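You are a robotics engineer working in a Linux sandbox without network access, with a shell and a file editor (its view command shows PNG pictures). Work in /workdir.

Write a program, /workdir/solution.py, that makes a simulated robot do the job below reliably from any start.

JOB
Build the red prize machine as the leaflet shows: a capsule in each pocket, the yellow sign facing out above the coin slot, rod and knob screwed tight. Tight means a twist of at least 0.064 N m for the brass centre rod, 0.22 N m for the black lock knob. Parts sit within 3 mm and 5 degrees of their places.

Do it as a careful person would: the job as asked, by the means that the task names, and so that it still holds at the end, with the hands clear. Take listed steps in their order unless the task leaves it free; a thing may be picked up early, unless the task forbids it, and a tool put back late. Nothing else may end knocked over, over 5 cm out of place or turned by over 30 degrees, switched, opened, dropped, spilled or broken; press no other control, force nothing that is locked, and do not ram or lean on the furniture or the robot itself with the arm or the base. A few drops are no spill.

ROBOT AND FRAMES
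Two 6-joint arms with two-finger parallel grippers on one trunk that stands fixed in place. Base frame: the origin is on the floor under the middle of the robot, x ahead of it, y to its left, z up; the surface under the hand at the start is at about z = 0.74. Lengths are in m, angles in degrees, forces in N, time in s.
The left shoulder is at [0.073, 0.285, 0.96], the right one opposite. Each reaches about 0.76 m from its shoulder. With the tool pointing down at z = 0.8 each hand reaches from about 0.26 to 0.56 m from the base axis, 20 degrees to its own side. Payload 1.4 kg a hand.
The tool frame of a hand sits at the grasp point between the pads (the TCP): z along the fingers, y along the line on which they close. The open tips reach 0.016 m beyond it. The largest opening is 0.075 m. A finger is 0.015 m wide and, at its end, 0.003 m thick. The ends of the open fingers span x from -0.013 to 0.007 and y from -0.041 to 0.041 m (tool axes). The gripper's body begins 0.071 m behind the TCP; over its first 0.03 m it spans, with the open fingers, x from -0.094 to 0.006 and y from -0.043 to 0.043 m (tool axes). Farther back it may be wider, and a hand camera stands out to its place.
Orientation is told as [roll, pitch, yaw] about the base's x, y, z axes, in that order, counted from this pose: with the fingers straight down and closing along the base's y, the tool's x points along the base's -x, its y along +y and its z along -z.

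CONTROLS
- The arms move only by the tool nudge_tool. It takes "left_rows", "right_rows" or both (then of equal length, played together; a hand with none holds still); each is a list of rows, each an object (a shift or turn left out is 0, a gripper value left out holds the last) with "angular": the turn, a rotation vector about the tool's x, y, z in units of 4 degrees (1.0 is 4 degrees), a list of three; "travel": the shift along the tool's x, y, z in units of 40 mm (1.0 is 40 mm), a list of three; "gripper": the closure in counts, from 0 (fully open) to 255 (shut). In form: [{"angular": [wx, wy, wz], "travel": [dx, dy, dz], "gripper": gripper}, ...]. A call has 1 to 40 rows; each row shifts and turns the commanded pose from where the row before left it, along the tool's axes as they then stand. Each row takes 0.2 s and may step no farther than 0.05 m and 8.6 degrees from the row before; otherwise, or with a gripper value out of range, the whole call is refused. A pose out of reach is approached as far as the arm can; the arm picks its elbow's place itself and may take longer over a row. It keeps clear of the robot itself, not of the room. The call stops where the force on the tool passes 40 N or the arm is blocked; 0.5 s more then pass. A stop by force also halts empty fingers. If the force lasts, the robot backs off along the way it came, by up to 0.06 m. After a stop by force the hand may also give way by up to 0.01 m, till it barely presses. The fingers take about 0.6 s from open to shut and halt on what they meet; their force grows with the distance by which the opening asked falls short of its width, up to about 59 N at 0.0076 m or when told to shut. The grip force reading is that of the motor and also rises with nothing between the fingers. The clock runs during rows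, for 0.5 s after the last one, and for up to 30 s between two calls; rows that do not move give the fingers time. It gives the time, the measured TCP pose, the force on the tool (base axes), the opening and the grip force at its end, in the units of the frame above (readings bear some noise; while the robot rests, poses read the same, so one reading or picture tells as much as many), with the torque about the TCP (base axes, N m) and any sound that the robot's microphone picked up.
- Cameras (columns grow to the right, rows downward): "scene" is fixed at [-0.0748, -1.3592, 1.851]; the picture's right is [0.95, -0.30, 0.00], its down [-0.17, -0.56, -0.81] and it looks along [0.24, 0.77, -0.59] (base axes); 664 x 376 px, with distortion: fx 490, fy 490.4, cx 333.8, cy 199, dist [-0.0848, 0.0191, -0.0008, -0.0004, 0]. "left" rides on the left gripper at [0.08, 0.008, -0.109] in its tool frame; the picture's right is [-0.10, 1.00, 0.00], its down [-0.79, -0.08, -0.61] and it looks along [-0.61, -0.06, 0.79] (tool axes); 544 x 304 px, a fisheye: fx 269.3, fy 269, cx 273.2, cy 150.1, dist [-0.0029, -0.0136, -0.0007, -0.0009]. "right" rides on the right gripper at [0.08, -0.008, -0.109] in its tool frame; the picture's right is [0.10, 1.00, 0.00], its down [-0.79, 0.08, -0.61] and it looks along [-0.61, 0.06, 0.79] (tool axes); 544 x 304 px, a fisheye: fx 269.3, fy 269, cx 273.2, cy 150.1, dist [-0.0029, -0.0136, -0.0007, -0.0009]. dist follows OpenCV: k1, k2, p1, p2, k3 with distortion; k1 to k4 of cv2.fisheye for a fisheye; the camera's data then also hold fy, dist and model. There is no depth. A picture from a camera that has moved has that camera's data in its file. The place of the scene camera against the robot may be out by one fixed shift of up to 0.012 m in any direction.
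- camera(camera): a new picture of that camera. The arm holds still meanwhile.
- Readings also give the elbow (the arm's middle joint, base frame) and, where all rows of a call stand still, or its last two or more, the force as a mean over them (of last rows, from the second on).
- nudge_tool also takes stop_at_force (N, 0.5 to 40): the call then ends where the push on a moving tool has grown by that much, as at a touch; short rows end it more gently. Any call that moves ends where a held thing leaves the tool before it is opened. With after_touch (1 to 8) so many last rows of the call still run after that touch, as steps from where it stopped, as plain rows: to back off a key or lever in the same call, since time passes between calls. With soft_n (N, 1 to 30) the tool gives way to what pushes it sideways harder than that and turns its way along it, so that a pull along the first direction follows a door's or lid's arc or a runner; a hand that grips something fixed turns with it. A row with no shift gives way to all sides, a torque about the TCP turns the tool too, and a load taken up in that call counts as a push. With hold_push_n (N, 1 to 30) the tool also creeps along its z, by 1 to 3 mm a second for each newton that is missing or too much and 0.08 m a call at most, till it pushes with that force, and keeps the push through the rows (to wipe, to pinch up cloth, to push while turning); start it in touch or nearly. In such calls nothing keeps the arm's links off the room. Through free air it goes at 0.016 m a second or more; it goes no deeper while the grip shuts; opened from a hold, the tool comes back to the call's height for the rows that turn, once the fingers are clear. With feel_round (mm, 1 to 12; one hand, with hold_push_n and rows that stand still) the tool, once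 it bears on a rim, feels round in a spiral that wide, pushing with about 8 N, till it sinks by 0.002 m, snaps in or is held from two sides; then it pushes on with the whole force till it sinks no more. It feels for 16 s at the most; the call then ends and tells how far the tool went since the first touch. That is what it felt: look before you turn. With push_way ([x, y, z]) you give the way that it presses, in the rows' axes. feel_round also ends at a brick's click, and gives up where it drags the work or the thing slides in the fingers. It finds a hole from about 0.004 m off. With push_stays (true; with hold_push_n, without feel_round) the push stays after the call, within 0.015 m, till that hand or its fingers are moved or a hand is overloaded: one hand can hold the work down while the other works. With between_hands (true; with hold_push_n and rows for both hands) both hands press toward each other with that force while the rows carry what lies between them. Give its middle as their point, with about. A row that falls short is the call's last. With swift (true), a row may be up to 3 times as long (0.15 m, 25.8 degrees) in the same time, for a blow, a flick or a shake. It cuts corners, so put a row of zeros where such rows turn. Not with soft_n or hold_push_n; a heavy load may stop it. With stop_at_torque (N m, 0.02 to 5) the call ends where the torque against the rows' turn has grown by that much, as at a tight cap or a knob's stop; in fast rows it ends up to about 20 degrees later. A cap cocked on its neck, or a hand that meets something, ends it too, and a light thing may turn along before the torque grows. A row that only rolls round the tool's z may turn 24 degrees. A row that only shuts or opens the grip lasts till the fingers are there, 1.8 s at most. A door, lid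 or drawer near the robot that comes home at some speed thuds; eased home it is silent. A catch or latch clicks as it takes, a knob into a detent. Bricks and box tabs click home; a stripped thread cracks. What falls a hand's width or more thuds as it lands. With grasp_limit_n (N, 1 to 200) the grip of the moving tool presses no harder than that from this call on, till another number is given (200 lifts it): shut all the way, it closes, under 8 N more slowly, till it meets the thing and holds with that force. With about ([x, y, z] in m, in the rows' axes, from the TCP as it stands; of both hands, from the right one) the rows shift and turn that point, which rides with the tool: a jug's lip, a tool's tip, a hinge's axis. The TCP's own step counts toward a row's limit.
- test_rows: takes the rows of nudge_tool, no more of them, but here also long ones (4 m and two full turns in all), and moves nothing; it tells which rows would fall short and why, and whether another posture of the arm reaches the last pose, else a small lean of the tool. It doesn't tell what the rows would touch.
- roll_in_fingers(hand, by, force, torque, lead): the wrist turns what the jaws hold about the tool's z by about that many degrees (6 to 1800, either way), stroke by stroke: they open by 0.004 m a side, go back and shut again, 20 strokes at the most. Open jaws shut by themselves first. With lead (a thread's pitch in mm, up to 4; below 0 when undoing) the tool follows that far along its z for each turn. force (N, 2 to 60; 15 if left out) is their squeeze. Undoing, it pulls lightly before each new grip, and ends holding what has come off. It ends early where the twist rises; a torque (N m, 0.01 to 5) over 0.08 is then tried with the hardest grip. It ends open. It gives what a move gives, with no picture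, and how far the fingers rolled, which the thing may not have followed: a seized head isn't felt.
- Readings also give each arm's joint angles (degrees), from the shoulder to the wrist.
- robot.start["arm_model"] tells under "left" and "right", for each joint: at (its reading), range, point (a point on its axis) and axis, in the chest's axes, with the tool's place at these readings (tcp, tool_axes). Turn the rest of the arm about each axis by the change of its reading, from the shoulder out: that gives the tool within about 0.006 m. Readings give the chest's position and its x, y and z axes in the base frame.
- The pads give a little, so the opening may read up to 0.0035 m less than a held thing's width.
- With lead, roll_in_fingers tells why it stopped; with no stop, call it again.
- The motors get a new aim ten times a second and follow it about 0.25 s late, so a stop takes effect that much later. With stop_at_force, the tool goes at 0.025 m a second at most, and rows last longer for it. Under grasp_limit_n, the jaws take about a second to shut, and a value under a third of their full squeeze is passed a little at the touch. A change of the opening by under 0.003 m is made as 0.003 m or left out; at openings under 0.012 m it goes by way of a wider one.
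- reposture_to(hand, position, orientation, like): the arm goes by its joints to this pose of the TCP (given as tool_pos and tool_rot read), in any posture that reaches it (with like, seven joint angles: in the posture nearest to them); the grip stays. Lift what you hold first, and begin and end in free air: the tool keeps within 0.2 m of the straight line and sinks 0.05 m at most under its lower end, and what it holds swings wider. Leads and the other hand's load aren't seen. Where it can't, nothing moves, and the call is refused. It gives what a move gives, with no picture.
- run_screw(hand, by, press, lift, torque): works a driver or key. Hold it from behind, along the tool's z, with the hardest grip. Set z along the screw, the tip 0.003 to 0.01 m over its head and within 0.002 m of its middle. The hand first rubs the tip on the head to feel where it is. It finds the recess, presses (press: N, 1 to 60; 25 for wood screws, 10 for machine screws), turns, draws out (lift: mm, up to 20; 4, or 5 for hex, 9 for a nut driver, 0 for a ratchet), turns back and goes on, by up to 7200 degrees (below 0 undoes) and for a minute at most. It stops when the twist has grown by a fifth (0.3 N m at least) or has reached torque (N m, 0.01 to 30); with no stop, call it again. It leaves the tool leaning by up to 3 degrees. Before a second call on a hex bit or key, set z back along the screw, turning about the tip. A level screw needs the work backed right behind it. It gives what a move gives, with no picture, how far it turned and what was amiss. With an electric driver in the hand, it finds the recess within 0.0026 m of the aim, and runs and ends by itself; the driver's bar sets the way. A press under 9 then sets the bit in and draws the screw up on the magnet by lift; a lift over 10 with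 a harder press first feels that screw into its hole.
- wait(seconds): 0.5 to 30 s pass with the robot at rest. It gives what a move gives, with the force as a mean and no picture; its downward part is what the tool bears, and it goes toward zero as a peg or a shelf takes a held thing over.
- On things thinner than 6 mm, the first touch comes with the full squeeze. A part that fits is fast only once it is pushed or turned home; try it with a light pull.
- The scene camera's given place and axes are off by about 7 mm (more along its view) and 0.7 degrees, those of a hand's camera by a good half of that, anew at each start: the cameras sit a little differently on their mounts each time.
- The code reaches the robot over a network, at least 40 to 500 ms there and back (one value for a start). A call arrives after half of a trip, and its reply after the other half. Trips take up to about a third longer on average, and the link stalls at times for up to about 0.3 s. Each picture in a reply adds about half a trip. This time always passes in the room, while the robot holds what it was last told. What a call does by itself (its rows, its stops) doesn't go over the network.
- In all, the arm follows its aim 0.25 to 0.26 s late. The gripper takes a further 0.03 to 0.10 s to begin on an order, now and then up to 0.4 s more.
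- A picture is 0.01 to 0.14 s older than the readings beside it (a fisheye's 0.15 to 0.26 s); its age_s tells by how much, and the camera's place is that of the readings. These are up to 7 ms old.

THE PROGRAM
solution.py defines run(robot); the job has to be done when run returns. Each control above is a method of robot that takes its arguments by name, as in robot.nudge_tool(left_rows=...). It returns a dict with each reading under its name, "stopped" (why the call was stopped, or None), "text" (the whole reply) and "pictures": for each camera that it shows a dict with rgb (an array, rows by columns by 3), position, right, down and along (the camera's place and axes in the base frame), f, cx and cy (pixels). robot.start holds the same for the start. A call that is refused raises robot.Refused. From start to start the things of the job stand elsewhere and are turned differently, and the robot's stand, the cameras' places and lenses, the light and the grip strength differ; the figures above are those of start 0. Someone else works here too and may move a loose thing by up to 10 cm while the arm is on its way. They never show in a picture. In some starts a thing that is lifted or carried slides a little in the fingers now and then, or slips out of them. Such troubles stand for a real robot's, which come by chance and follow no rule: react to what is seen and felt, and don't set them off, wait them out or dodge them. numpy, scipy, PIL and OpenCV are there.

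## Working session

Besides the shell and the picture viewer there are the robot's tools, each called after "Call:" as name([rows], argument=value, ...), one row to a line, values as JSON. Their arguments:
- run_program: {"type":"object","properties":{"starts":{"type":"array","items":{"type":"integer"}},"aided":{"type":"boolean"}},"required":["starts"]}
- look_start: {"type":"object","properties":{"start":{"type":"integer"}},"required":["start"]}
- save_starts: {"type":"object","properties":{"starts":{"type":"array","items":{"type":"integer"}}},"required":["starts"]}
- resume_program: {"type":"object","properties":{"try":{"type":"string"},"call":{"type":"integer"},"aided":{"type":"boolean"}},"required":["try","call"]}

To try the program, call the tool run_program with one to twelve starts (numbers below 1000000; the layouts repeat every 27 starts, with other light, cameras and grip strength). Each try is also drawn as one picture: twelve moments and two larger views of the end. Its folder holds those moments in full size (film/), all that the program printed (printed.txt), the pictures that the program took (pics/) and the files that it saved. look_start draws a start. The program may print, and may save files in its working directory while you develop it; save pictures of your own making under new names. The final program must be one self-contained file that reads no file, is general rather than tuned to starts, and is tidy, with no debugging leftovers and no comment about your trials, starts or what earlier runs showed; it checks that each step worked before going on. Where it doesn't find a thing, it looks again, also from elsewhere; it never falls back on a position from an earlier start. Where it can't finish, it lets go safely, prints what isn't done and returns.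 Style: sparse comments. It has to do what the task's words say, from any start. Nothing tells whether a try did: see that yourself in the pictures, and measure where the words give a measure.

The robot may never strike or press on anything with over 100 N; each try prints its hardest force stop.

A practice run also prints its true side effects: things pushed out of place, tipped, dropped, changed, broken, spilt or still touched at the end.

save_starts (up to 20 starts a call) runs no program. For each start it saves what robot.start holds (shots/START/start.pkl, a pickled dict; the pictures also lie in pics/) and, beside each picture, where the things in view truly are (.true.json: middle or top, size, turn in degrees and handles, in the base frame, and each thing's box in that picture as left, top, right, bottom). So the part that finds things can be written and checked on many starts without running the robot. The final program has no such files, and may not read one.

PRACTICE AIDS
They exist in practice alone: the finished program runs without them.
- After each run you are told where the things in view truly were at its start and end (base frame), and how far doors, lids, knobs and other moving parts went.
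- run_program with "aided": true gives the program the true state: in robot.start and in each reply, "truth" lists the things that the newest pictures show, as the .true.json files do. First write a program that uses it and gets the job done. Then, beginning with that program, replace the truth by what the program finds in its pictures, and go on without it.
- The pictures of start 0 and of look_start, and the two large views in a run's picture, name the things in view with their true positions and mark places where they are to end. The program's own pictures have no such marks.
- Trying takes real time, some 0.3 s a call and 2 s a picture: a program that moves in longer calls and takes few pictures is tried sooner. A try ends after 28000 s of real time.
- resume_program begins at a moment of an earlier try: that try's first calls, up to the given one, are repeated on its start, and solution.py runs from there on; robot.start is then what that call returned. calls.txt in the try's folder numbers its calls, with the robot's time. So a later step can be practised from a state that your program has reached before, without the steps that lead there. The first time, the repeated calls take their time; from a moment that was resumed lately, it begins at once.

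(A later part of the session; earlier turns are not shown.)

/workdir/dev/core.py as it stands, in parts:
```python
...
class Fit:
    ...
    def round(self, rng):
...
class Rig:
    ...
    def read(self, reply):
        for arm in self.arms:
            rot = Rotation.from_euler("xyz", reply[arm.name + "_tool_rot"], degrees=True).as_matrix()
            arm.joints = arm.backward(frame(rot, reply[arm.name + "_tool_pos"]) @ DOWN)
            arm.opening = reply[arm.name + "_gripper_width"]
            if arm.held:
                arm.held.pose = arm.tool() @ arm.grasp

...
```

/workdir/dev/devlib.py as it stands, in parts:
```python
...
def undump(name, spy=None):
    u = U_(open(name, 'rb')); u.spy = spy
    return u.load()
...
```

Call:
run_program(starts=[204,216,203,206,207,208,220,223], aided=true)

```text
start 204: the program ran to its end; ended at 5448 s after 2097 calls; force stops 0; side effects: none; picture: runs/040_start204/film.png
truly, at the start (base frame, m): prize machine base middle [0.482, 0.081, 0.791], turned 172.0 degrees; pocket wheel middle [0.584, 0.27, 0.758], turned -168.0 degrees; yellow capsule middle [0.435, 0.399, 0.76], turned -95.0 degrees; yellow capsule middle [0.431, 0.352, 0.76], turned -95.0 degrees; yellow capsule middle [0.427, 0.305, 0.76], turned -95.0 degrees; yellow capsule middle [0.423, 0.258, 0.76], turned -95.0 degrees; corner post middle [0.442, -0.082, 0.807], turned -124.0 degrees; corner post middle [0.422, -0.111, 0.807], turned -124.0 degrees; corner post middle [0.401, -0.141, 0.807], turned -124.0 degrees; corner post middle [0.381, -0.171, 0.807], turned -124.0 degrees; sign pane middle [0.574, -0.165, 0.795], turned -78.0 degrees; plain pane middle [0.609, -0.158, 0.795], turned -78.0 degrees; plain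 pane middle [0.644, -0.15, 0.795], turned -78.0 degrees; plain pane middle [0.68, -0.142, 0.795], turned -78.0 degrees; prize machine lid middle [0.58, 0.445, 0.754], turned 177.0 degrees; brass centre rod middle [0.361, -0.2, 0.811], turned -124.0 degrees
truly, at the end (base frame, m): prize machine base middle [0.393, 0.05, 0.791], turned -177.0 degrees; pocket wheel middle [0.393, 0.039, 0.85], turned 93.0 degrees; yellow capsule middle [0.363, 0.036, 0.848], turned 70.0 degrees; yellow capsule middle [0.43, 0.364, 0.757], turned -63.0 degrees; yellow capsule middle [0.479, 0.305, 0.753], turned -175.0 degrees; yellow capsule middle [0.504, 0.278, 0.753], turned 91.0 degrees; corner post middle [0.329, -0.097, 0.747], turned 115.0 degrees; corner post middle [0.334, 0.093, 0.87], turned -88.0 degrees; corner post middle [0.453, -0.016, 0.87], turned -177.0 degrees; corner post middle [0.448, 0.098, 0.87], turned -177.0 degrees; sign pane middle [0.574, -0.165, 0.795], turned -78.0 degrees; plain pane middle [0.609, -0.158, 0.795], turned -78.0 degrees; plain pane middle [0.644, -0.15, 0.795], turned -78.0 degrees; plain pane middle [0.68, -0.142, 0.795], turned -78.0 degrees; prize machine lid middle [0.394, 0.04, 0.94], turned 92.0 degrees; brass centre rod middle [0.394, 0.039, 0.901], turned 57.0 degrees
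[ck clear_away call 2097 t=5448 cpu=8748]

start 216: the simulator could not run this start; take another

start 203: the program ran to its end; ended at 4555 s after 1622 calls; force stops 0; side effects: none; picture: runs/040_start203/film.png
truly, at the start (base frame, m): prize machine base middle [0.408, -0.048, 0.791], turned -91.0 degrees; pocket wheel middle [0.445, 0.115, 0.758], turned -100.0 degrees; yellow capsule middle [0.317, 0.261, 0.76], turned -96.0 degrees; yellow capsule middle [0.312, 0.215, 0.76], turned -96.0 degrees; yellow capsule middle [0.307, 0.168, 0.76], turned -96.0 degrees; yellow capsule middle [0.302, 0.121, 0.76], turned -96.0 degrees; corner post middle [0.281, -0.223, 0.807], turned -73.0 degrees; corner post middle [0.291, -0.257, 0.807], turned -73.0 degrees; corner post middle [0.301, -0.292, 0.807], turned -73.0 degrees; corner post middle [0.311, -0.326, 0.807], turned -73.0 degrees; sign pane middle [0.452, -0.32, 0.795], turned -76.0 degrees; plain pane middle [0.487, -0.311, 0.795], turned -76.0 degrees; plain pane middle [0.522, -0.303, 0.795], turned -76.0 degrees; plain pane middle [0.557, -0.294, 0.795], turned -76.0 degrees; prize machine lid middle [0.488, 0.294, 0.754], turned -69.0 degrees; brass centre rod middle [0.322, -0.361, 0.811], turned -73.0 degrees
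truly, at the end (base frame, m): prize machine base middle [0.393, -0.068, 0.791], turned -3.0 degrees; pocket wheel middle [0.393, -0.057, 0.85], turned 178.0 degrees; yellow capsule middle [0.393, -0.087, 0.848], turned 117.0 degrees; yellow capsule middle [0.423, -0.059, 0.848], turned 180.0 degrees; yellow capsule middle [0.363, -0.056, 0.848], turned -160.0 degrees; yellow capsule middle [0.394, -0.027, 0.848], turned -125.0 degrees; corner post middle [0.34, 0.003, 0.87], turned -93.0 degrees; corner post middle [0.447, -0.117, 0.87], turned -3.0 degrees; corner post middle [0.232, -0.347, 0.747], turned 144.0 degrees; corner post middle [0.453, -0.003, 0.87], turned 177.0 degrees; sign pane middle [0.454, -0.318, 0.795], turned -77.0 degrees; plain pane middle [0.489, -0.31, 0.795], turned -77.0 degrees; plain pane middle [0.525, -0.302, 0.795], turned -77.0 degrees; plain pane middle [0.559, -0.294, 0.795], turned -77.0 degrees; prize machine lid middle [0.393, -0.058, 0.94], turned 177.0 degrees; brass centre rod middle [0.41, -0.372, 0.746], turned -128.0 degrees
[ck clear_away call 1622 t=4555 cpu=380]

start 206: the program ran to its end; ended at 2996 s after 1240 calls; force stops 0; side effects: none; picture: runs/040_start206/film.png
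truly, at the start (base frame, m): prize machine base middle [0.441, -0.103, 0.791], turned 166.0 degrees; pocket wheel middle [0.539, 0.078, 0.758], turned -32.0 degrees; yellow capsule middle [0.397, 0.206, 0.76], turned -81.0 degrees; yellow capsule middle [0.404, 0.16, 0.76], turned -81.0 degrees; yellow capsule middle [0.411, 0.113, 0.76], turned -81.0 degrees; yellow capsule middle [0.418, 0.067, 0.76], turned -81.0 degrees; corner post middle [0.408, -0.304, 0.807], turned -78.0 degrees; corner post middle [0.416, -0.339, 0.807], turned -78.0 degrees; corner post middle [0.423, -0.374, 0.807], turned -78.0 degrees; corner post middle [0.431, -0.41, 0.807], turned -78.0 degrees; sign pane middle [0.602, -0.276, 0.795], turned -93.0 degrees; plain pane middle [0.638, -0.278, 0.795], turned -93.0 degrees; plain pane middle [0.674, -0.281, 0.795], turned -93.0 degrees; plain pane middle [0.709, -0.283, 0.795], turned -93.0 degrees; prize machine lid middle [0.597, 0.284, 0.754], turned -107.0 degrees; brass centre rod middle [0.438, -0.445, 0.811], turned -78.0 degrees
truly, at the end (base frame, m): prize machine base middle [0.452, -0.121, 0.791], turned 66.0 degrees; pocket wheel middle [0.442, -0.117, 0.85], turned -114.0 degrees; yellow capsule middle [0.428, -0.145, 0.848], turned 123.0 degrees; yellow capsule middle [0.468, -0.13, 0.848], turned 124.0 degrees; yellow capsule middle [0.454, -0.089, 0.848], turned -54.0 degrees; yellow capsule middle [0.415, -0.104, 0.848], turned 177.0 degrees; corner post middle [0.471, -0.192, 0.87], turned -24.0 degrees; corner post middle [0.414, -0.041, 0.87], turned -114.0 degrees; corner post middle [0.517, -0.089, 0.87], turned 66.0 degrees; corner post middle [0.319, -0.456, 0.747], turned 100.0 degrees; sign pane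 middle [0.602, -0.276, 0.795], turned -93.0 degrees; plain pane middle [0.638, -0.278, 0.795], turned -93.0 degrees; plain pane middle [0.674, -0.281, 0.795], turned -93.0 degrees; plain pane middle [0.709, -0.283, 0.795], turned -93.0 degrees; prize machine lid middle [0.442, -0.117, 0.94], turned 155.0 degrees; brass centre rod middle [0.442, -0.117, 0.901], turned -49.0 degrees
[ck clear_away call 1240 t=2996 cpu=196]

start 207: the program ran to its end; ended at 2713 s after 1020 calls; force stops 0; side effects: none; picture: runs/040_start207/film.png
truly, at the start (base frame, m): prize machine base middle [0.452, -0.007, 0.791], turned 75.0 degrees; pocket wheel middle [0.654, -0.029, 0.758], turned 76.0 degrees; yellow capsule middle [0.441, 0.265, 0.76], turned -116.0 degrees; yellow capsule middle [0.42, 0.222, 0.76], turned -116.0 degrees; yellow capsule middle [0.4, 0.18, 0.76], turned -116.0 degrees; yellow capsule middle [0.38, 0.138, 0.76], turned -116.0 degrees; corner post middle [0.438, -0.18, 0.807], turned -89.0 degrees; corner post middle [0.439, -0.216, 0.807], turned -89.0 degrees; corner post middle [0.44, -0.252, 0.807], turned -89.0 degrees; corner post middle [0.441, -0.288, 0.807], turned -89.0 degrees; sign pane middle [0.582, -0.18, 0.795], turned -118.0 degrees; plain pane middle [0.614, -0.197, 0.795], turned -118.0 degrees; plain pane middle [0.645, -0.214, 0.795], turned -118.0 degrees; plain pane middle [0.677, -0.231, 0.795], turned -118.0 degrees; prize machine lid middle [0.619, 0.421, 0.754], turned -74.0 degrees; brass centre rod middle [0.441, -0.324, 0.811], turned -89.0 degrees
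truly, at the end (base frame, m): prize machine base middle [0.415, -0.041, 0.791], turned 175.0 degrees; pocket wheel middle [0.414, -0.053, 0.85], turned 86.0 degrees; yellow capsule middle [0.434, 0.24, 0.757], turned -163.0 degrees; yellow capsule middle [0.411, -0.082, 0.848], turned -97.0 degrees; yellow capsule middle [0.416, -0.023, 0.848], turned 16.0 degrees; yellow capsule middle [0.384, -0.051, 0.848], turned -37.0 degrees; corner post middle [0.352, -0.104, 0.87], turned -95.0 degrees; corner post middle [0.363, 0.01, 0.87], turned -95.0 degrees; corner post middle [0.465, -0.114, 0.87], turned -5.0 degrees; corner post middle [0.476, -0.001, 0.87], turned -95.0 degrees; sign pane middle [0.582, -0.18, 0.795], turned -118.0 degrees; plain pane middle [0.614, -0.197, 0.795], turned -118.0 degrees; plain pane middle [0.645, -0.214, 0.795], turned -118.0 degrees; plain pane middle [0.677, -0.231, 0.795], turned -118.0 degrees; prize machine lid middle [0.414, -0.053, 0.94], turned -96.0 degrees; brass centre rod middle [0.414, -0.052, 0.901], turned 1.0 degrees
[ck clear_away call 1020 t=2713 cpu=1160]

start 208: the simulator could not run this start; take another

start 220: the simulator could not run this start; take another

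start 223: the program ran to its end; ended at 5403 s after 2244 calls; force stops 0; side effects: none; picture: runs/040_start223/film.png
truly, at the start (base frame, m): prize machine base middle [0.438, 0.042, 0.791], turned -172.0 degrees; pocket wheel middle [0.661, 0.088, 0.758], turned -82.0 degrees; yellow capsule middle [0.465, 0.349, 0.76], turned -110.0 degrees; yellow capsule middle [0.45, 0.304, 0.76], turned -110.0 degrees; yellow capsule middle [0.434, 0.26, 0.76], turned -110.0 degrees; yellow capsule middle [0.418, 0.216, 0.76], turned -110.0 degrees; corner post middle [0.356, -0.106, 0.807], turned -91.0 degrees; corner post middle [0.355, -0.142, 0.807], turned -91.0 degrees; corner post middle [0.354, -0.178, 0.807], turned -91.0 degrees; corner post middle [0.354, -0.214, 0.807], turned -91.0 degrees; sign pane middle [0.47, -0.144, 0.795], turned -117.0 degrees; plain pane middle [0.502, -0.161, 0.795], turned -117.0 degrees; plain pane middle [0.534, -0.177, 0.795], turned -117.0 degrees; plain pane middle [0.566, -0.194, 0.795], turned -117.0 degrees; prize machine lid middle [0.613, 0.34, 0.754], turned 161.0 degrees; brass centre rod middle [0.353, -0.25, 0.811], turned -91.0 degrees
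truly, at the end (base frame, m): prize machine base middle [0.387, 0.016, 0.791], turned 178.0 degrees; pocket wheel middle [0.386, 0.005, 0.85], turned 177.0 degrees; yellow capsule middle [0.502, 0.3, 0.753], turned 146.0 degrees; yellow capsule middle [0.427, 0.261, 0.757], turned -49.0 degrees; yellow capsule middle [0.497, 0.18, 0.753], turned -168.0 degrees; yellow capsule middle [0.417, 0.003, 0.848], turned 110.0 degrees; corner post middle [0.332, 0.064, 0.87], turned -92.0 degrees; corner post middle [0.374, -0.163, 0.783], turned -12.0 degrees; corner post middle [0.446, 0.06, 0.87], turned -92.0 degrees; corner post middle [0.443, -0.006, 0.857], turned -92.0 degrees; sign pane middle [0.47, -0.144, 0.795], turned -117.0 degrees; plain pane middle [0.502, -0.161, 0.795], turned -117.0 degrees; plain pane middle [0.534, -0.177, 0.795], turned -117.0 degrees; plain pane middle [0.566, -0.194, 0.795], turned -117.0 degrees; prize machine lid middle [0.387, 0.005, 0.936], turned 88.0 degrees; brass centre rod middle [0.387, 0.005, 0.901], turned 108.0 degrees
[ck clear_away call 2244 t=5403 cpu=7350]
```

```bash
cd /workdir; for d in runs/040_*; do echo "== $d"; grep -E "DROP|DONE|FAIL|trouble|stray|Error|fetch" $d/log.txt | awk '/DROP/{p=1;n=0} p&&(n++<9||/DONE|FAIL/){print} /DONE|FAIL/{p=0}' | grep -v "slipped out" | cut -c1-135; done | head -230
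```

```text
== runs/040_start203
#299 DROP capsule tilt 52
#308 stray 7 [0.44@90 0.44@180 0.42@90 0.42@90 0.41@90] capsule 0.48/51 0.41/37 err 6.5 4.0 -1.8 tilt 96
#314 stray 1 [0.66@90] capsule 0.72/74 0.61/87 0.63/65 err -1.1 -0.9 -0.9 tilt 96
#316 fetch capsule left tilt 80
#349 DONE capsule
#429 DROP rod tilt 11
#437 stray 28 [0.72@90 0.69@91 0.68@109 0.67@90 0.66@90] rod 0.70/83 err 0.9 2.6 0.2 tilt 90
#443 stray 1 [0.77@91 0.67@90] rod 0.82/102 0.67/80 0.75/85 err 0.6 1.9 -0.5 tilt 90
#443 trouble no hold on the fallen rod
#449 stray 28 [0.67@87 0.67@69 0.67@93 0.66@104 0.65@112] rod 0.56/34 0.75/53
#449 stray 1 []
#455 stray 28 [0.71@91 0.70@91 0.69@73 0.57@87 0.56@88] rod 0.73/90 0.66/87 0.70/63 err 0.0 0.8 -0.7 tilt 90
#461 stray 1 [0.76@91 0.68@89] rod 0.74/91 0.68/88 0.80/101 err 1.3 1.6 -0.8 tilt 90
#490 FAIL rod: no hold on the fallen rod
#506 DROP post tilt 20
#514 stray 28 []
#520 stray 28 [0.59@91] post 0.59/73 0.63/47 0.65/55
#526 stray 1 [0.58@89 0.56@91] post 0.72/133 0.53/106 0.59/119
#526 trouble no hold on the fallen post
#532 stray 28 [0.73@90 0.73@90 0.66@67 0.65@113 0.64@97] post 0.70/65 1.00/72 0.68/63
#534 stray 1 []
#540 stray 28 [0.74@89 0.73@90 0.73@89 0.70@90 0.58@82] post 1.02/62 0.53/34 1.00/65 0.52/17
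#633 DONE post
#645 DROP post tilt 7
#653 stray 28 [0.77@90 0.76@91 0.74@87 0.74@92 0.72@87] post 0.71/75 0.98/29
#655 stray 1 []
#661 stray 28 []
#675 stray 28 [0.73@112 0.72@98 0.72@82 0.71@89 0.71@75] post 0.65/121
#682 stray 1 []
#691 trouble the post is not to be seen
#697 stray 28 [0.76@89 0.76@92 0.74@98 0.74@82 0.73@86] post 0.77/80 0.98/102 0.55/58
#809 FAIL post: the post is not under the hand
#944 DROP knob tilt 132
#952 stray 1 [0.85@0 0.76@180] knob 0.85/90 0.85/91 0.84/89
#958 stray 1 [0.84@0 0.77@180] knob 0.88/92 0.81/85 0.83/83
#960 fetch knob right tilt 20
#969 trouble no way for the right arm
#987 stray 3 [0.86@0 0.75@180 0.56@90] knob 0.87/92 0.85/91 0.87/93
#993 stray 1 [0.81@0 0.75@180] knob 0.75/79 0.80/84 0.85/91
#995 fetch knob right tilt 10
#1613 FAIL knob: the knob does not come tight
== runs/040_start204
#212 DROP capsule tilt 43
#220 stray 7 [0.62@90 0.62@90 0.47@90 0.46@90 0.43@180] capsule 0.55/58 0.62/76 0.68/90 err -0.4 1.8 -2.4 tilt 96
#226 stray 1 [0.67@90 0.67@90 0.67@90] capsule 0.63/79 0.65/66 0.75/79 err -0.7 3.5 -1.1 tilt 96
#228 fetch capsule left tilt 60
#447 trouble the capsule does not go in
#466 stray 7 [0.65@90 0.64@90 0.60@90 0.43@0 0.40@180] capsule 0.61/64 0.63/86 0.67/87 err 3.0 2.4 -0.9 tilt 96
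#472 stray 1 [0.61@90 0.61@90 0.61@90] capsule 0.60/74 0.60/74 0.62/87 err 0.0 2.8 -1.1 tilt 96
#474 fetch capsule left tilt 60
#1171 FAIL capsule: the capsule does not go in
#1200 DROP capsule tilt 34
#1208 stray 7 [0.63@90 0.62@90] capsule 0.60/76 0.67/69 0.60/65 err -1.2 3.1 -1.5 tilt 96
#1214 stray 1 [0.69@90 0.68@90 0.64@90] capsule 0.67/84 0.67/85 0.73/68 err -0.8 4.9 -1.7 tilt 96
#1214 trouble no hold on the fallen capsule
#1220 stray 7 [0.61@90 0.61@90 0.61@90 0.43@180 0.41@90] capsule 0.60/76 0.60/66 0.62/77 err -1.4 2.6 -1.2 tilt 96
#1226 stray 1 [0.67@90 0.67@90] capsule 0.70/73 0.60/75 0.70/90 err -1.3 2.9 -3.0 tilt 96
#1226 trouble no hold on the fallen capsule
#1232 stray 7 [0.61@90 0.60@90 0.44@180 0.40@90] capsule 0.62/76 0.59/63 0.61/76 err -1.8 3.9 -1.3 tilt 96
#1250 FAIL capsule: no hold on the fallen capsule
#1265 DROP capsule tilt 52
#1273 stray 7 [0.73@90 0.73@90 0.52@180 0.46@0] capsule 0.74/79 0.71/80 0.76/70 err 1.1 2.7 0.6 tilt 93
#1277 stray 1 [0.67@90 0.64@90] capsule 0.62/64 0.70/75 err -1.2 2.2 -1.3 tilt 93
#1277 trouble no hold on the fallen capsule
#1283 stray 7 [0.67@90 0.66@90 0.66@90 0.46@180 0.43@0] capsule 0.69/84 0.71/85 0.60/71 err 0.4 3.3 -0.5 tilt 93
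#1287 stray 1 [0.68@90 0.68@90] capsule 0.66/81 0.68/71 err -1.4 4.5 -2.0 tilt 93
#1287 trouble no hold on the fallen capsule
#1293 stray 7 [0.64@90 0.63@90 0.47@0 0.46@180 0.41@90] capsule 0.65/63 0.67/74 0.59/67 err 1.5 1.3 0.9 tilt 93
#1307 FAIL capsule: no hold on the fallen capsule
#1322 DROP capsule tilt 44
#1330 stray 7 [0.68@90 0.68@90 0.68@90 0.68@90 0.67@90] capsule 0.50/37 err 12.9 4.0 -0.9 tilt 96
#1330 stray 1 [] err 12.9 4.0 -1.9 tilt 96
#1336 stray 7 [0.70@90 0.69@90 0.69@90 0.67@90 0.63@90] capsule 0.68/72 0.75/75 0.66/71 0.69/87 err -1.8 2.7 -2.9 tilt 96
#1342 stray 1 [0.62@90 0.62@90 0.60@90] capsule 0.53/55 0.61/76 0.69/69 err -2.7 2.1 -1.7 tilt 96
#1344 fetch capsule left tilt 80
#1372 DONE capsule
#1384 DROP rod tilt 17
#1392 stray 28 [0.81@90 0.78@92 0.76@90 0.76@115 0.74@87] rod 0.77/94 0.80/106 0.82/75 err 3.5 -4.3 0.2 tilt 90
#1398 stray 1 [0.81@90 0.77@90] rod 0.80/99 0.77/94 0.83/106 err 1.3 -1.4 -1.4 tilt 90
#1400 fetch rod right tilt 80
#1431 stray 28 [0.57@73 0.56@67] rod 0.52/42 0.60/44
#1434 stray 1 []
#1441 stray 28 []
#1454 stray 28 []
#1561 DONE rod
#1704 DROP post tilt 19
#1712 stray 28 [0.70@67 0.70@113 0.70@74 0.70@106 0.68@66] post 0.71/110
#1718 stray 1 []
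#1724 stray 28 [0.70@66 0.70@114 0.70@114 0.68@105 0.68@75] post 0.70/111
#1730 stray 1 []
#1744 stray 28 [0.55@82] post 0.62/106 0.64/90 0.43/73 0.49/69
#1746 stray 1 []
#1750 fetch post right tilt 20
#1883 FAIL post: the post is not to be seen
#1940 DROP knob tilt 30
#1948 stray 7 [0.86@0 0.74@180 0.57@90 0.56@90 0.55@90] knob 0.86/91 0.88/94 0.86/92
#1954 stray 1 [0.88@0 0.80@180] knob 0.86/88 0.89/90 0.89/89 err 1.6 -2.2 -0.2 tilt 0
#1956 fetch knob right tilt 30
#2092 DONE knob
== runs/040_start206
#193 DROP capsule tilt 56
#202 stray 7 [0.73@90 0.73@90 0.46@90 0.44@90 0.43@180] capsule 0.71/85 0.73/80 0.73/74 err -1.5 -0.4 -0.9 tilt 96
#208 stray 1 [0.70@90 0.70@90 0.70@90] capsule 0.73/92 0.63/65 0.74/74 err -2.4 -1.2 -0.9 tilt 96
#210 fetch capsule left tilt 80
#242 DONE capsule
#293 DROP capsule tilt 30
#302 stray 7 [0.70@90 0.70@90 0.61@90 0.55@90 0.51@90] capsule 0.72/77 0.75/75 0.63/66 err -1.1 -3.4 -1.9 tilt 96
#308 stray 1 [0.73@90 0.73@90 0.73@90] capsule 0.73/85 0.72/96 0.76/76 err -2.4 -3.9 -1.4 tilt 96
#310 fetch capsule left tilt 50
#332 stray 7 [0.69@0 0.47@90 0.46@90 0.46@90 0.45@90] capsule 0.70/100 0.71/101 0.65/91 err -2.2 -0.7 -1.4 tilt 0
#338 stray 1 [0.69@0] capsule 0.73/110 0.62/89 0.70/100 err -0.3 -2.9 -2.6 tilt 0
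#340 fetch capsule left tilt 40
#377 DONE capsule
#425 DROP rod tilt 8
#433 stray 28 [0.80@93 0.79@91 0.72@98 0.72@87 0.70@88] rod 0.70/92 0.88/91 err 3.2 3.2 -2.1 tilt 90
#439 stray 1 [0.81@90 0.72@90] rod 0.83/101 0.78/98 0.83/105 err 0.8 4.3 -0.8 tilt 90
#441 fetch rod right tilt 110
#464 stray 28 [0.81@91 0.76@90 0.70@90 0.66@90 0.65@90] rod 0.78/94 0.80/104 0.85/83 err 0.9 3.8 -2.1 tilt 90
#470 stray 1 [0.76@90 0.74@88] rod 0.79/99 0.80/104 0.61/46 err 0.0 2.9 -1.8 tilt 90
#472 fetch rod right tilt 90
#496 stray 28 [0.78@91 0.77@91 0.73@89 0.71@91 0.64@95] rod 0.79/101 0.79/99 0.71/86 err -0.2 5.1 -0.2 tilt 90
#674 DONE rod
#686 DROP post tilt 9
#694 stray 28 []
#700 stray 28 []
#714 stray 28 [0.62@92 0.60@90 0.60@98 0.59@81 0.58@90] post 0.36/45 0.77/162
#721 stray 1 []
#730 trouble the post is not to be seen
#736 stray 28 [0.63@96 0.62@103 0.62@108 0.62@73 0.61@88] post 0.63/131
#744 stray 1 []
#849 FAIL post: the fingers missed the post
#899 DROP post tilt 17
#907 stray 28 [0.73@90 0.73@91 0.73@89 0.71@90 0.69@112] post 0.67/107 0.85/119 0.67/109
#911 stray 1 [0.78@90 0.76@90] post 0.78/116 0.76/113
#911 trouble the post is not to be seen
#917 stray 28 [0.63@90 0.63@90 0.61@90 0.59@84] post 0.63/123 0.69/141 0.55/113 err -6.9 0.2 -4.0 tilt 90
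#923 stray 1 [0.81@90 0.77@91] post 0.81/156 0.81/143 0.83/167 err 0.4 3.5 -0.5 tilt 90
#925 fetch post right tilt 70
#1002 DONE post
#1086 DROP knob tilt 33
#1094 stray 7 [0.88@0 0.73@180 0.70@90 0.67@90] knob 0.87/93 0.88/92 0.88/95 err -0.7 0.9 -1.2 tilt 0
#1100 stray 1 [0.86@0 0.78@180] knob 0.88/87 0.90/83 0.81/85 err -1.2 1.8 -0.2 tilt 0
#1102 fetch knob right tilt 30
#1234 DONE knob
== runs/040_start207
#199 DROP capsule tilt 41
#207 stray 7 [0.78@90 0.43@90] capsule 0.76/82 0.77/96 0.79/75 err -3.5 0.0 -0.9 tilt 92
#213 stray 1 [0.73@90 0.72@90 0.71@90] capsule 0.78/99 0.73/73 0.64/67 err -1.7 0.4 -0.9 tilt 92
#215 fetch capsule left tilt 80
#241 DONE capsule
#252 DROP capsule tilt 32
#260 stray 7 [0.65@90 0.51@90 0.44@90 0.43@90 0.42@0] capsule 0.67/71 0.60/62 0.66/67 err 1.2 2.0 -0.9 tilt 96
#266 stray 1 [0.70@90 0.69@90 0.69@90 0.61@90] capsule 0.74/76 0.68/88 0.63/76 err -0.3 1.4 -0.9 tilt 96
#268 fetch capsule left tilt 80
#302 DONE capsule
#313 DROP capsule tilt 32
#321 stray 7 [0.67@90 0.67@90 0.61@90 0.44@180] capsule 0.71/77 0.70/89 0.59/62 err -0.1 0.2 -2.3 tilt 92
#327 stray 1 [0.70@90 0.70@90 0.44@90] capsule 0.70/72 0.76/93 0.62/78 err -1.3 1.5 -1.2 tilt 92
#329 fetch capsule left tilt 40
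#350 stray 7 [0.72@0 0.50@90 0.46@90 0.46@90 0.46@90] capsule 0.86/117 0.63/89 0.66/94 err -1.5 2.0 -0.6 tilt 0
#356 stray 1 [0.68@0] capsule 0.75/109 0.65/93 0.61/87 err -3.1 1.9 -0.6 tilt 0
#358 fetch capsule left tilt 20
#399 DONE capsule
#411 DROP capsule tilt 45
#419 stray 7 [0.70@90 0.64@90 0.47@0 0.47@90 0.46@90] capsule 0.67/64 0.73/74 0.69/61 err -0.6 1.9 2.1 tilt 96
#423 stray 1 [0.73@90 0.73@90 0.73@90 0.42@0] capsule 0.69/77 0.77/76 err -1.0 -0.1 0.6 tilt 96
#423 trouble no hold on the fallen capsule
#429 stray 7 [0.65@90 0.64@90 0.49@0 0.44@180 0.42@90] capsule 0.64/52 0.69/78 0.50/39 err -0.2 1.8 3.1 tilt 96
#433 stray 1 [0.69@90 0.69@90] capsule 0.78/86 0.59/55 err -2.9 1.9 0.3 tilt 96
#433 trouble no hold on the fallen capsule
#439 stray 7 [0.76@90 0.76@90 0.53@0 0.46@180 0.43@90] capsule 0.72/74 0.82/88 0.72/69 err -2.1 1.1 0.9 tilt 96
#453 FAIL capsule: no hold on the fallen capsule
#469 DROP rod tilt 10
#477 stray 28 [0.86@96 0.81@106 0.80@91 0.72@73 0.69@90] rod 0.81/93 0.89/93 err 8.9 0.9 2.8 tilt 106
#481 stray 1 [0.77@106 0.72@75] rod 0.74/92 0.79/99 err 3.5 1.7 -4.0 tilt 106
#483 fetch rod right tilt 80
#516 stray 28 []
#522 stray 28 [0.64@114] rod 0.35/21
#526 stray 1 []
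#540 stray 28 []
#647 DONE rod
#853 DROP knob tilt 46
#861 stray 7 [0.82@0 0.70@180] knob 0.80/85 0.81/85 0.86/89
#867 stray 1 [0.85@0 0.77@180] knob 0.83/86 0.83/88 0.90/90
#869 fetch knob right tilt 30
#1015 DONE knob
== runs/040_start208
#206 DROP capsule tilt 66
#214 stray 7 [0.45@180 0.45@90 0.45@90 0.44@90 0.42@90] capsule 0.55/46 0.38/37 0.41/18 err -2.0 -4.0 -4.6 tilt 96
#220 stray 1 [0.61@90] capsule 0.60/61 0.60/81 0.63/64 err 1.3 4.5 -1.8 tilt 96
#220 trouble no hold on the fallen capsule
== runs/040_start216
#146 DROP capsule tilt 40
#154 stray 7 [0.65@90 0.64@90 0.42@90 0.41@90] capsule 0.66/83 0.60/74 0.68/74 err 2.9 -1.5 -0.9 tilt 96
#160 stray 1 [0.65@90 0.64@90 0.63@90] capsule 0.58/60 0.59/74 0.74/74 err 1.7 -2.9 -0.9 tilt 96
#162 fetch capsule left tilt 80
#187 DONE capsule
#198 DROP capsule tilt 31
#206 stray 7 [0.70@90 0.69@90 0.48@180 0.45@0 0.41@90] capsule 0.63/69 0.58/46 0.83/83 err 0.6 -0.9 1.9 tilt 96
#210 stray 1 [0.60@90 0.59@90 0.59@90] capsule 0.68/71 0.49/47 err 1.8 -0.8 0.6 tilt 96
#210 trouble no hold on the fallen capsule
== runs/040_start220
#140 DROP capsule tilt 32
#148 stray 7 [0.57@90] capsule 0.63/76 0.59/74 0.50/64 err 1.0 0.9 -0.9 tilt 96
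#154 stray 1 [0.56@90 0.55@90 0.52@90] capsule 0.44/55 0.57/72 0.68/73 err -0.9 1.5 -0.9 tilt 96
#156 fetch capsule left tilt 60
#340 trouble the capsule does not go in
#358 stray 7 [0.60@90 0.59@90 0.42@180 0.40@0] capsule 0.62/79 0.67/72 0.49/61 err 0.5 1.2 -1.8 tilt 96
#364 stray 1 [0.55@90 0.55@90 0.54@90] capsule 0.51/60 0.55/75 0.56/66 err -1.4 0.7 -0.9 tilt 96
#366 fetch capsule left tilt 60
#986 FAIL capsule: the capsule does not go in
#1048 DROP capsule tilt 40
#1056 stray 7 [0.53@90 0.53@90 0.44@90] capsule 0.62/73 0.52/68 0.48/60 err 4.4 3.0 -0.9 tilt 96
#1062 stray 1 [0.53@90 0.53@90 0.52@90] capsule 0.57/59 0.46/64 0.53/67 err 3.0 1.5 -0.9 tilt 96
#1064 fetch capsule left tilt 60
#1283 trouble the capsule does not go in
#1299 stray 7 [0.58@90 0.58@90 0.56@90 0.41@180 0.40@0] capsule 0.58/61 0.56/70 0.60/74 err 3.0 1.6 -0.9 tilt 96
#1305 stray 1 [0.57@90 0.57@90 0.57@90] capsule 0.53/54 0.57/77 0.57/60 err 1.0 0.3 -0.9 tilt 96
#1307 fetch capsule left tilt 60
#1937 FAIL capsule: the capsule does not go in
#1965 DROP capsule tilt 31
#1973 stray 7 [0.61@90 0.60@90 0.41@90] capsule 0.55/62 0.68/71 0.57/47 err 1.4 1.7 3.0 tilt 96
#1977 stray 1 [0.55@90 0.53@90 0.53@90] capsule 0.63/74 0.43/35 err 0.2 1.2 0.8 tilt 96
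#1977 trouble no hold on the fallen capsule
#1983 stray 7 [0.67@90 0.66@90 0.47@0] capsule 0.67/55 0.66/78 0.53/44 err 0.7 2.8 3.1 tilt 96
#1987 stray 1 [0.67@90 0.67@90] capsule 0.62/73 0.72/74 err -0.0 1.4 0.8 tilt 96
#1987 trouble no hold on the fallen capsule
== runs/040_start223
#147 DROP capsule tilt 40
```

```bash
cd /workdir && cp dev/final_039.py solution.py; grep -A16 "#156 fetch" runs/040_start220/log.txt | cut -c1-130; echo; grep -A12 "#210 fetch" runs/040_start206/log.txt | cut -c1-130; grep -E "DROP|DONE|FAIL" runs/040_start223/log.txt | cut -c1-100; python3 -c "
import cv2,glob,numpy as np
def L(p): return cv2.resize(cv2.imread(sorted(glob.glob(p))[0]),None,fx=.6,fy=.6,interpolation=cv2.INTER_AREA)
t=[L('runs/040_start220/f017[0-9]_hover.jpg'),L('runs/040_start206/f023[0-9]_hover.jpg') if glob.glob('runs/040_start206/f023[0-9]_hover.jpg') else L('runs/040_start206/f022[5-9]_hover.jpg')]
cv2.imwrite('/tmp/a.png',np.vstack(t))"
```

```text
#156 fetch capsule left tilt 60
#159 confirm capsule 0.56/79 err -1.1 1.8 -0.9 tilt 96
#169 slip 4(-0) -28(8) -30(9)
#169 hover capsule 0.39/34 0.81/36 2.5 3.6 43.7 4.8 -4.0 0.5 err -0.5 0.3 -1.2 tilt 8
#173 hover capsule 0.40/35 0.55/13 -0.1 -0.7 19.0 -0.5 0.2 0.0 err 0.2 0.7 -0.6 tilt 4
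#178 hover capsule 0.40/36 0.54/12 0.2 -0.6 17.9 -0.8 0.3 -0.0 err 0.6 -0.0 -0.5 tilt 4
#179 low 8.9 0.2 -1.3 11.8 -0.4 -0.3 -0.1
#180 low 2.0 0.9 -1.1 9.1 -0.3 0.1 -0.0
#181 low -2.0 1.1 -1.3 8.9 -0.7 0.0 0.2
#185 slip 8(0) 5(1) -20(9)
#185 hover capsule 0.42/37 0.82/37 0.0 0.5 37.8 0.5 0.0 0.2 err 0.5 0.4 -1.4 tilt 3
#190 hover capsule 0.41/36 0.52/12 -0.7 -0.7 18.5 -0.8 0.4 0.2 err 0.2 0.7 -0.1 tilt 4
#194 hover capsule 0.43/38 0.50/13 -0.5 -0.0 17.4 0.0 0.2 0.1 err 0.4 0.1 -1.0 tilt 4
#195 low 8.4 2.1 -0.5 12.2 -0.4 -0.2 0.2
#196 low 2.0 1.6 -0.8 9.5 -0.6 -0.2 0.2
#197 low -2.0 0.9 -1.2 9.1 -0.7 0.0 0.2
#203 slip 4(1) -2(1) -29(9)

#210 fetch capsule left tilt 80
#213 confirm capsule 0.76/82 err -2.4 -1.3 -0.9 tilt 96
#224 slip 20(0) 13(0) -28(9)
#224 hover capsule 0.70/49 0.60/35 -0.5 0.8 38.3 1.9 2.8 0.0 err 0.1 0.7 0.1 tilt 7
#229 hover capsule 0.68/47 0.70/37 -0.8 0.2 18.1 -0.1 0.1 0.2 err 0.4 -0.3 0.3 tilt 3
#232 hover capsule 0.65/45 0.72/38 -0.7 -0.3 18.0 0.0 0.2 0.1 err -0.3 -0.4 0.4 tilt 3
#235 hover capsule 0.65/44 0.68/35 0.4 0.1 18.2 -0.1 -0.2 -0.0 err -0.6 -0.5 0.2 tilt 3
#236 low 9.2 -0.2 -0.0 10.3 0.1 0.1 -0.0
#237 low 2.0 0.5 0.4 1.7 0.2 0.1 -0.0
#242 inspect capsule 0.59/23 0.54/26 -0.2 0.1 -0.2 -0.0 -0.0 -0.0 err 0.1 0.3 -0.4 tilt 0
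#242 wide capsule 0.59/23 0.54/26 -0.3 0.2 -0.2 -0.0 -0.0 -0.0 err 0.1 0.2 -0.4 tilt 0
#242 DONE capsule
#245 holder capsule tray 0.58/160
#147 DROP capsule tilt 40
#206 DONE capsule
#219 DROP capsule tilt 56
#1147 FAIL capsule: the capsule does not go in
#1175 DROP capsule tilt 43
#1217 FAIL capsule: no hold on the fallen capsule
#1233 DROP capsule tilt 48
#1285 FAIL capsule: no hold on the fallen capsule
#1300 DROP rod tilt 10
#1485 DONE rod
#1497 DROP post tilt 8
#1635 FAIL post: the post is not to be seen
#1713 DONE post
#1725 DROP post tilt 16
#1909 FAIL post: the post is not to be seen
#1950 DONE post
#2082 DROP knob tilt 49
#2239 DONE knob
```

View /tmp/a.png

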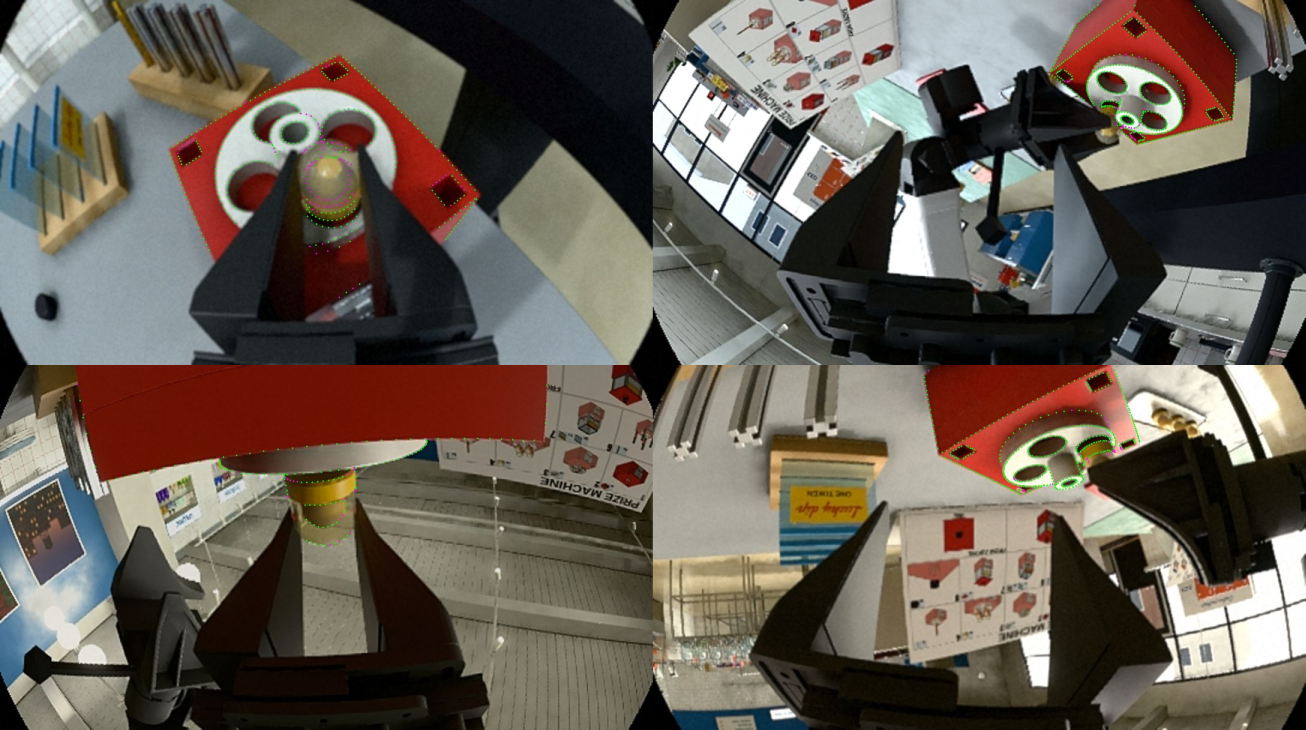

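```bash
cd /workdir && python3 - <<'EOF'
import glob,re,numpy as np
hs=[]
for f in glob.glob('runs/03[0-8]_*/log.txt')+glob.glob('runs/040_*/log.txt'):
    cur=None;last=None
    for l in open(f):
        w=l.split()
        if len(w)<3: continue
        if w[1]=='fetch': cur=w[2]
        if w[1]=='low' and cur=='capsule': last=float(w[5])
        elif last is not None and w[1]!='nudge_tool': hs.append((f[5:8]=='040',last)); last=None
hs=np.array(hs)
for k in (0,1): print(np.histogram(hs[hs[:,0]==k,1],np.arange(-2,17))[0])
EOF
python3 -c "
import cv2,glob,numpy as np
src = ''.join(open(f).read() for f in sorted(glob.glob('/workdir/src/*.py'))) + open('/workdir/dev/devlib.py').read()
exec(src)
rows=[]
for d,n in (('203',514),('203',653),('204',1712),('206',694),('223',0)):
    f=f'runs/040_start{d}/t{n:04d}.pkl' if n else sorted(glob.glob('runs/040_start223/t150*.pkl'))[0]
    rig,part,views,poses,truth=undump(f)
    rows.append(np.hstack([cv2.resize(cv2.imdecode(v.keep,1)[:,:,::-1],(435,243),interpolation=cv2.INTER_AREA) for v in views[:3]]))
    print(f,[(t['centre'],t['tilt']) for t in truth if 'post' in t['name'] and t['tilt']>20], [np.round(v.eye,2) for v in views])
cv2.imwrite('/tmp/a.png',np.vstack(rows))"
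```

```text
[ 0  0  5  7 20 44 67 43  2  0  0  0  0  0  4  3  1  0]
[ 1  9  7  1  3  4  5  3  0  6 14 15 20 19 22 21 21 16]
runs/040_start203/t0514.pkl [([0.258, -0.461, 0.747], 90)] [array([ 0.16, -0.37,  1.08]), array([ 0.27, -0.23,  1.04]), array([ 0.21, -0.53,  1.02])]
runs/040_start203/t0653.pkl [([0.232, -0.347, 0.747], 90), ([0.453, -0.003, 0.87], 180)] [array([ 0.17, -0.27,  1.05]), array([ 0.36, -0.12,  1.02]), array([ 0.32, -0.28,  1.14])]
runs/040_start204/t1712.pkl [([0.329, -0.097, 0.747], 90)] [array([ 0.22, -0.11,  1.03]), array([ 0.44, -0.14,  1.13]), array([ 0.27, -0.32,  1.11])]
runs/040_start206/t0694.pkl [([0.32, -0.456, 0.747], 90)] [array([ 0.18, -0.41,  1.03]), array([ 0.43, -0.45,  1.13]), array([ 0.32, -0.6 ,  1.08])]
runs/040_start223/t1505.pkl [([0.362, -0.199, 0.836], 23)] [array([ 0.23, -0.28,  1.04]), array([ 0.2 , -0.09,  1.02]), array([ 0.38, -0.22,  1.19])]
```

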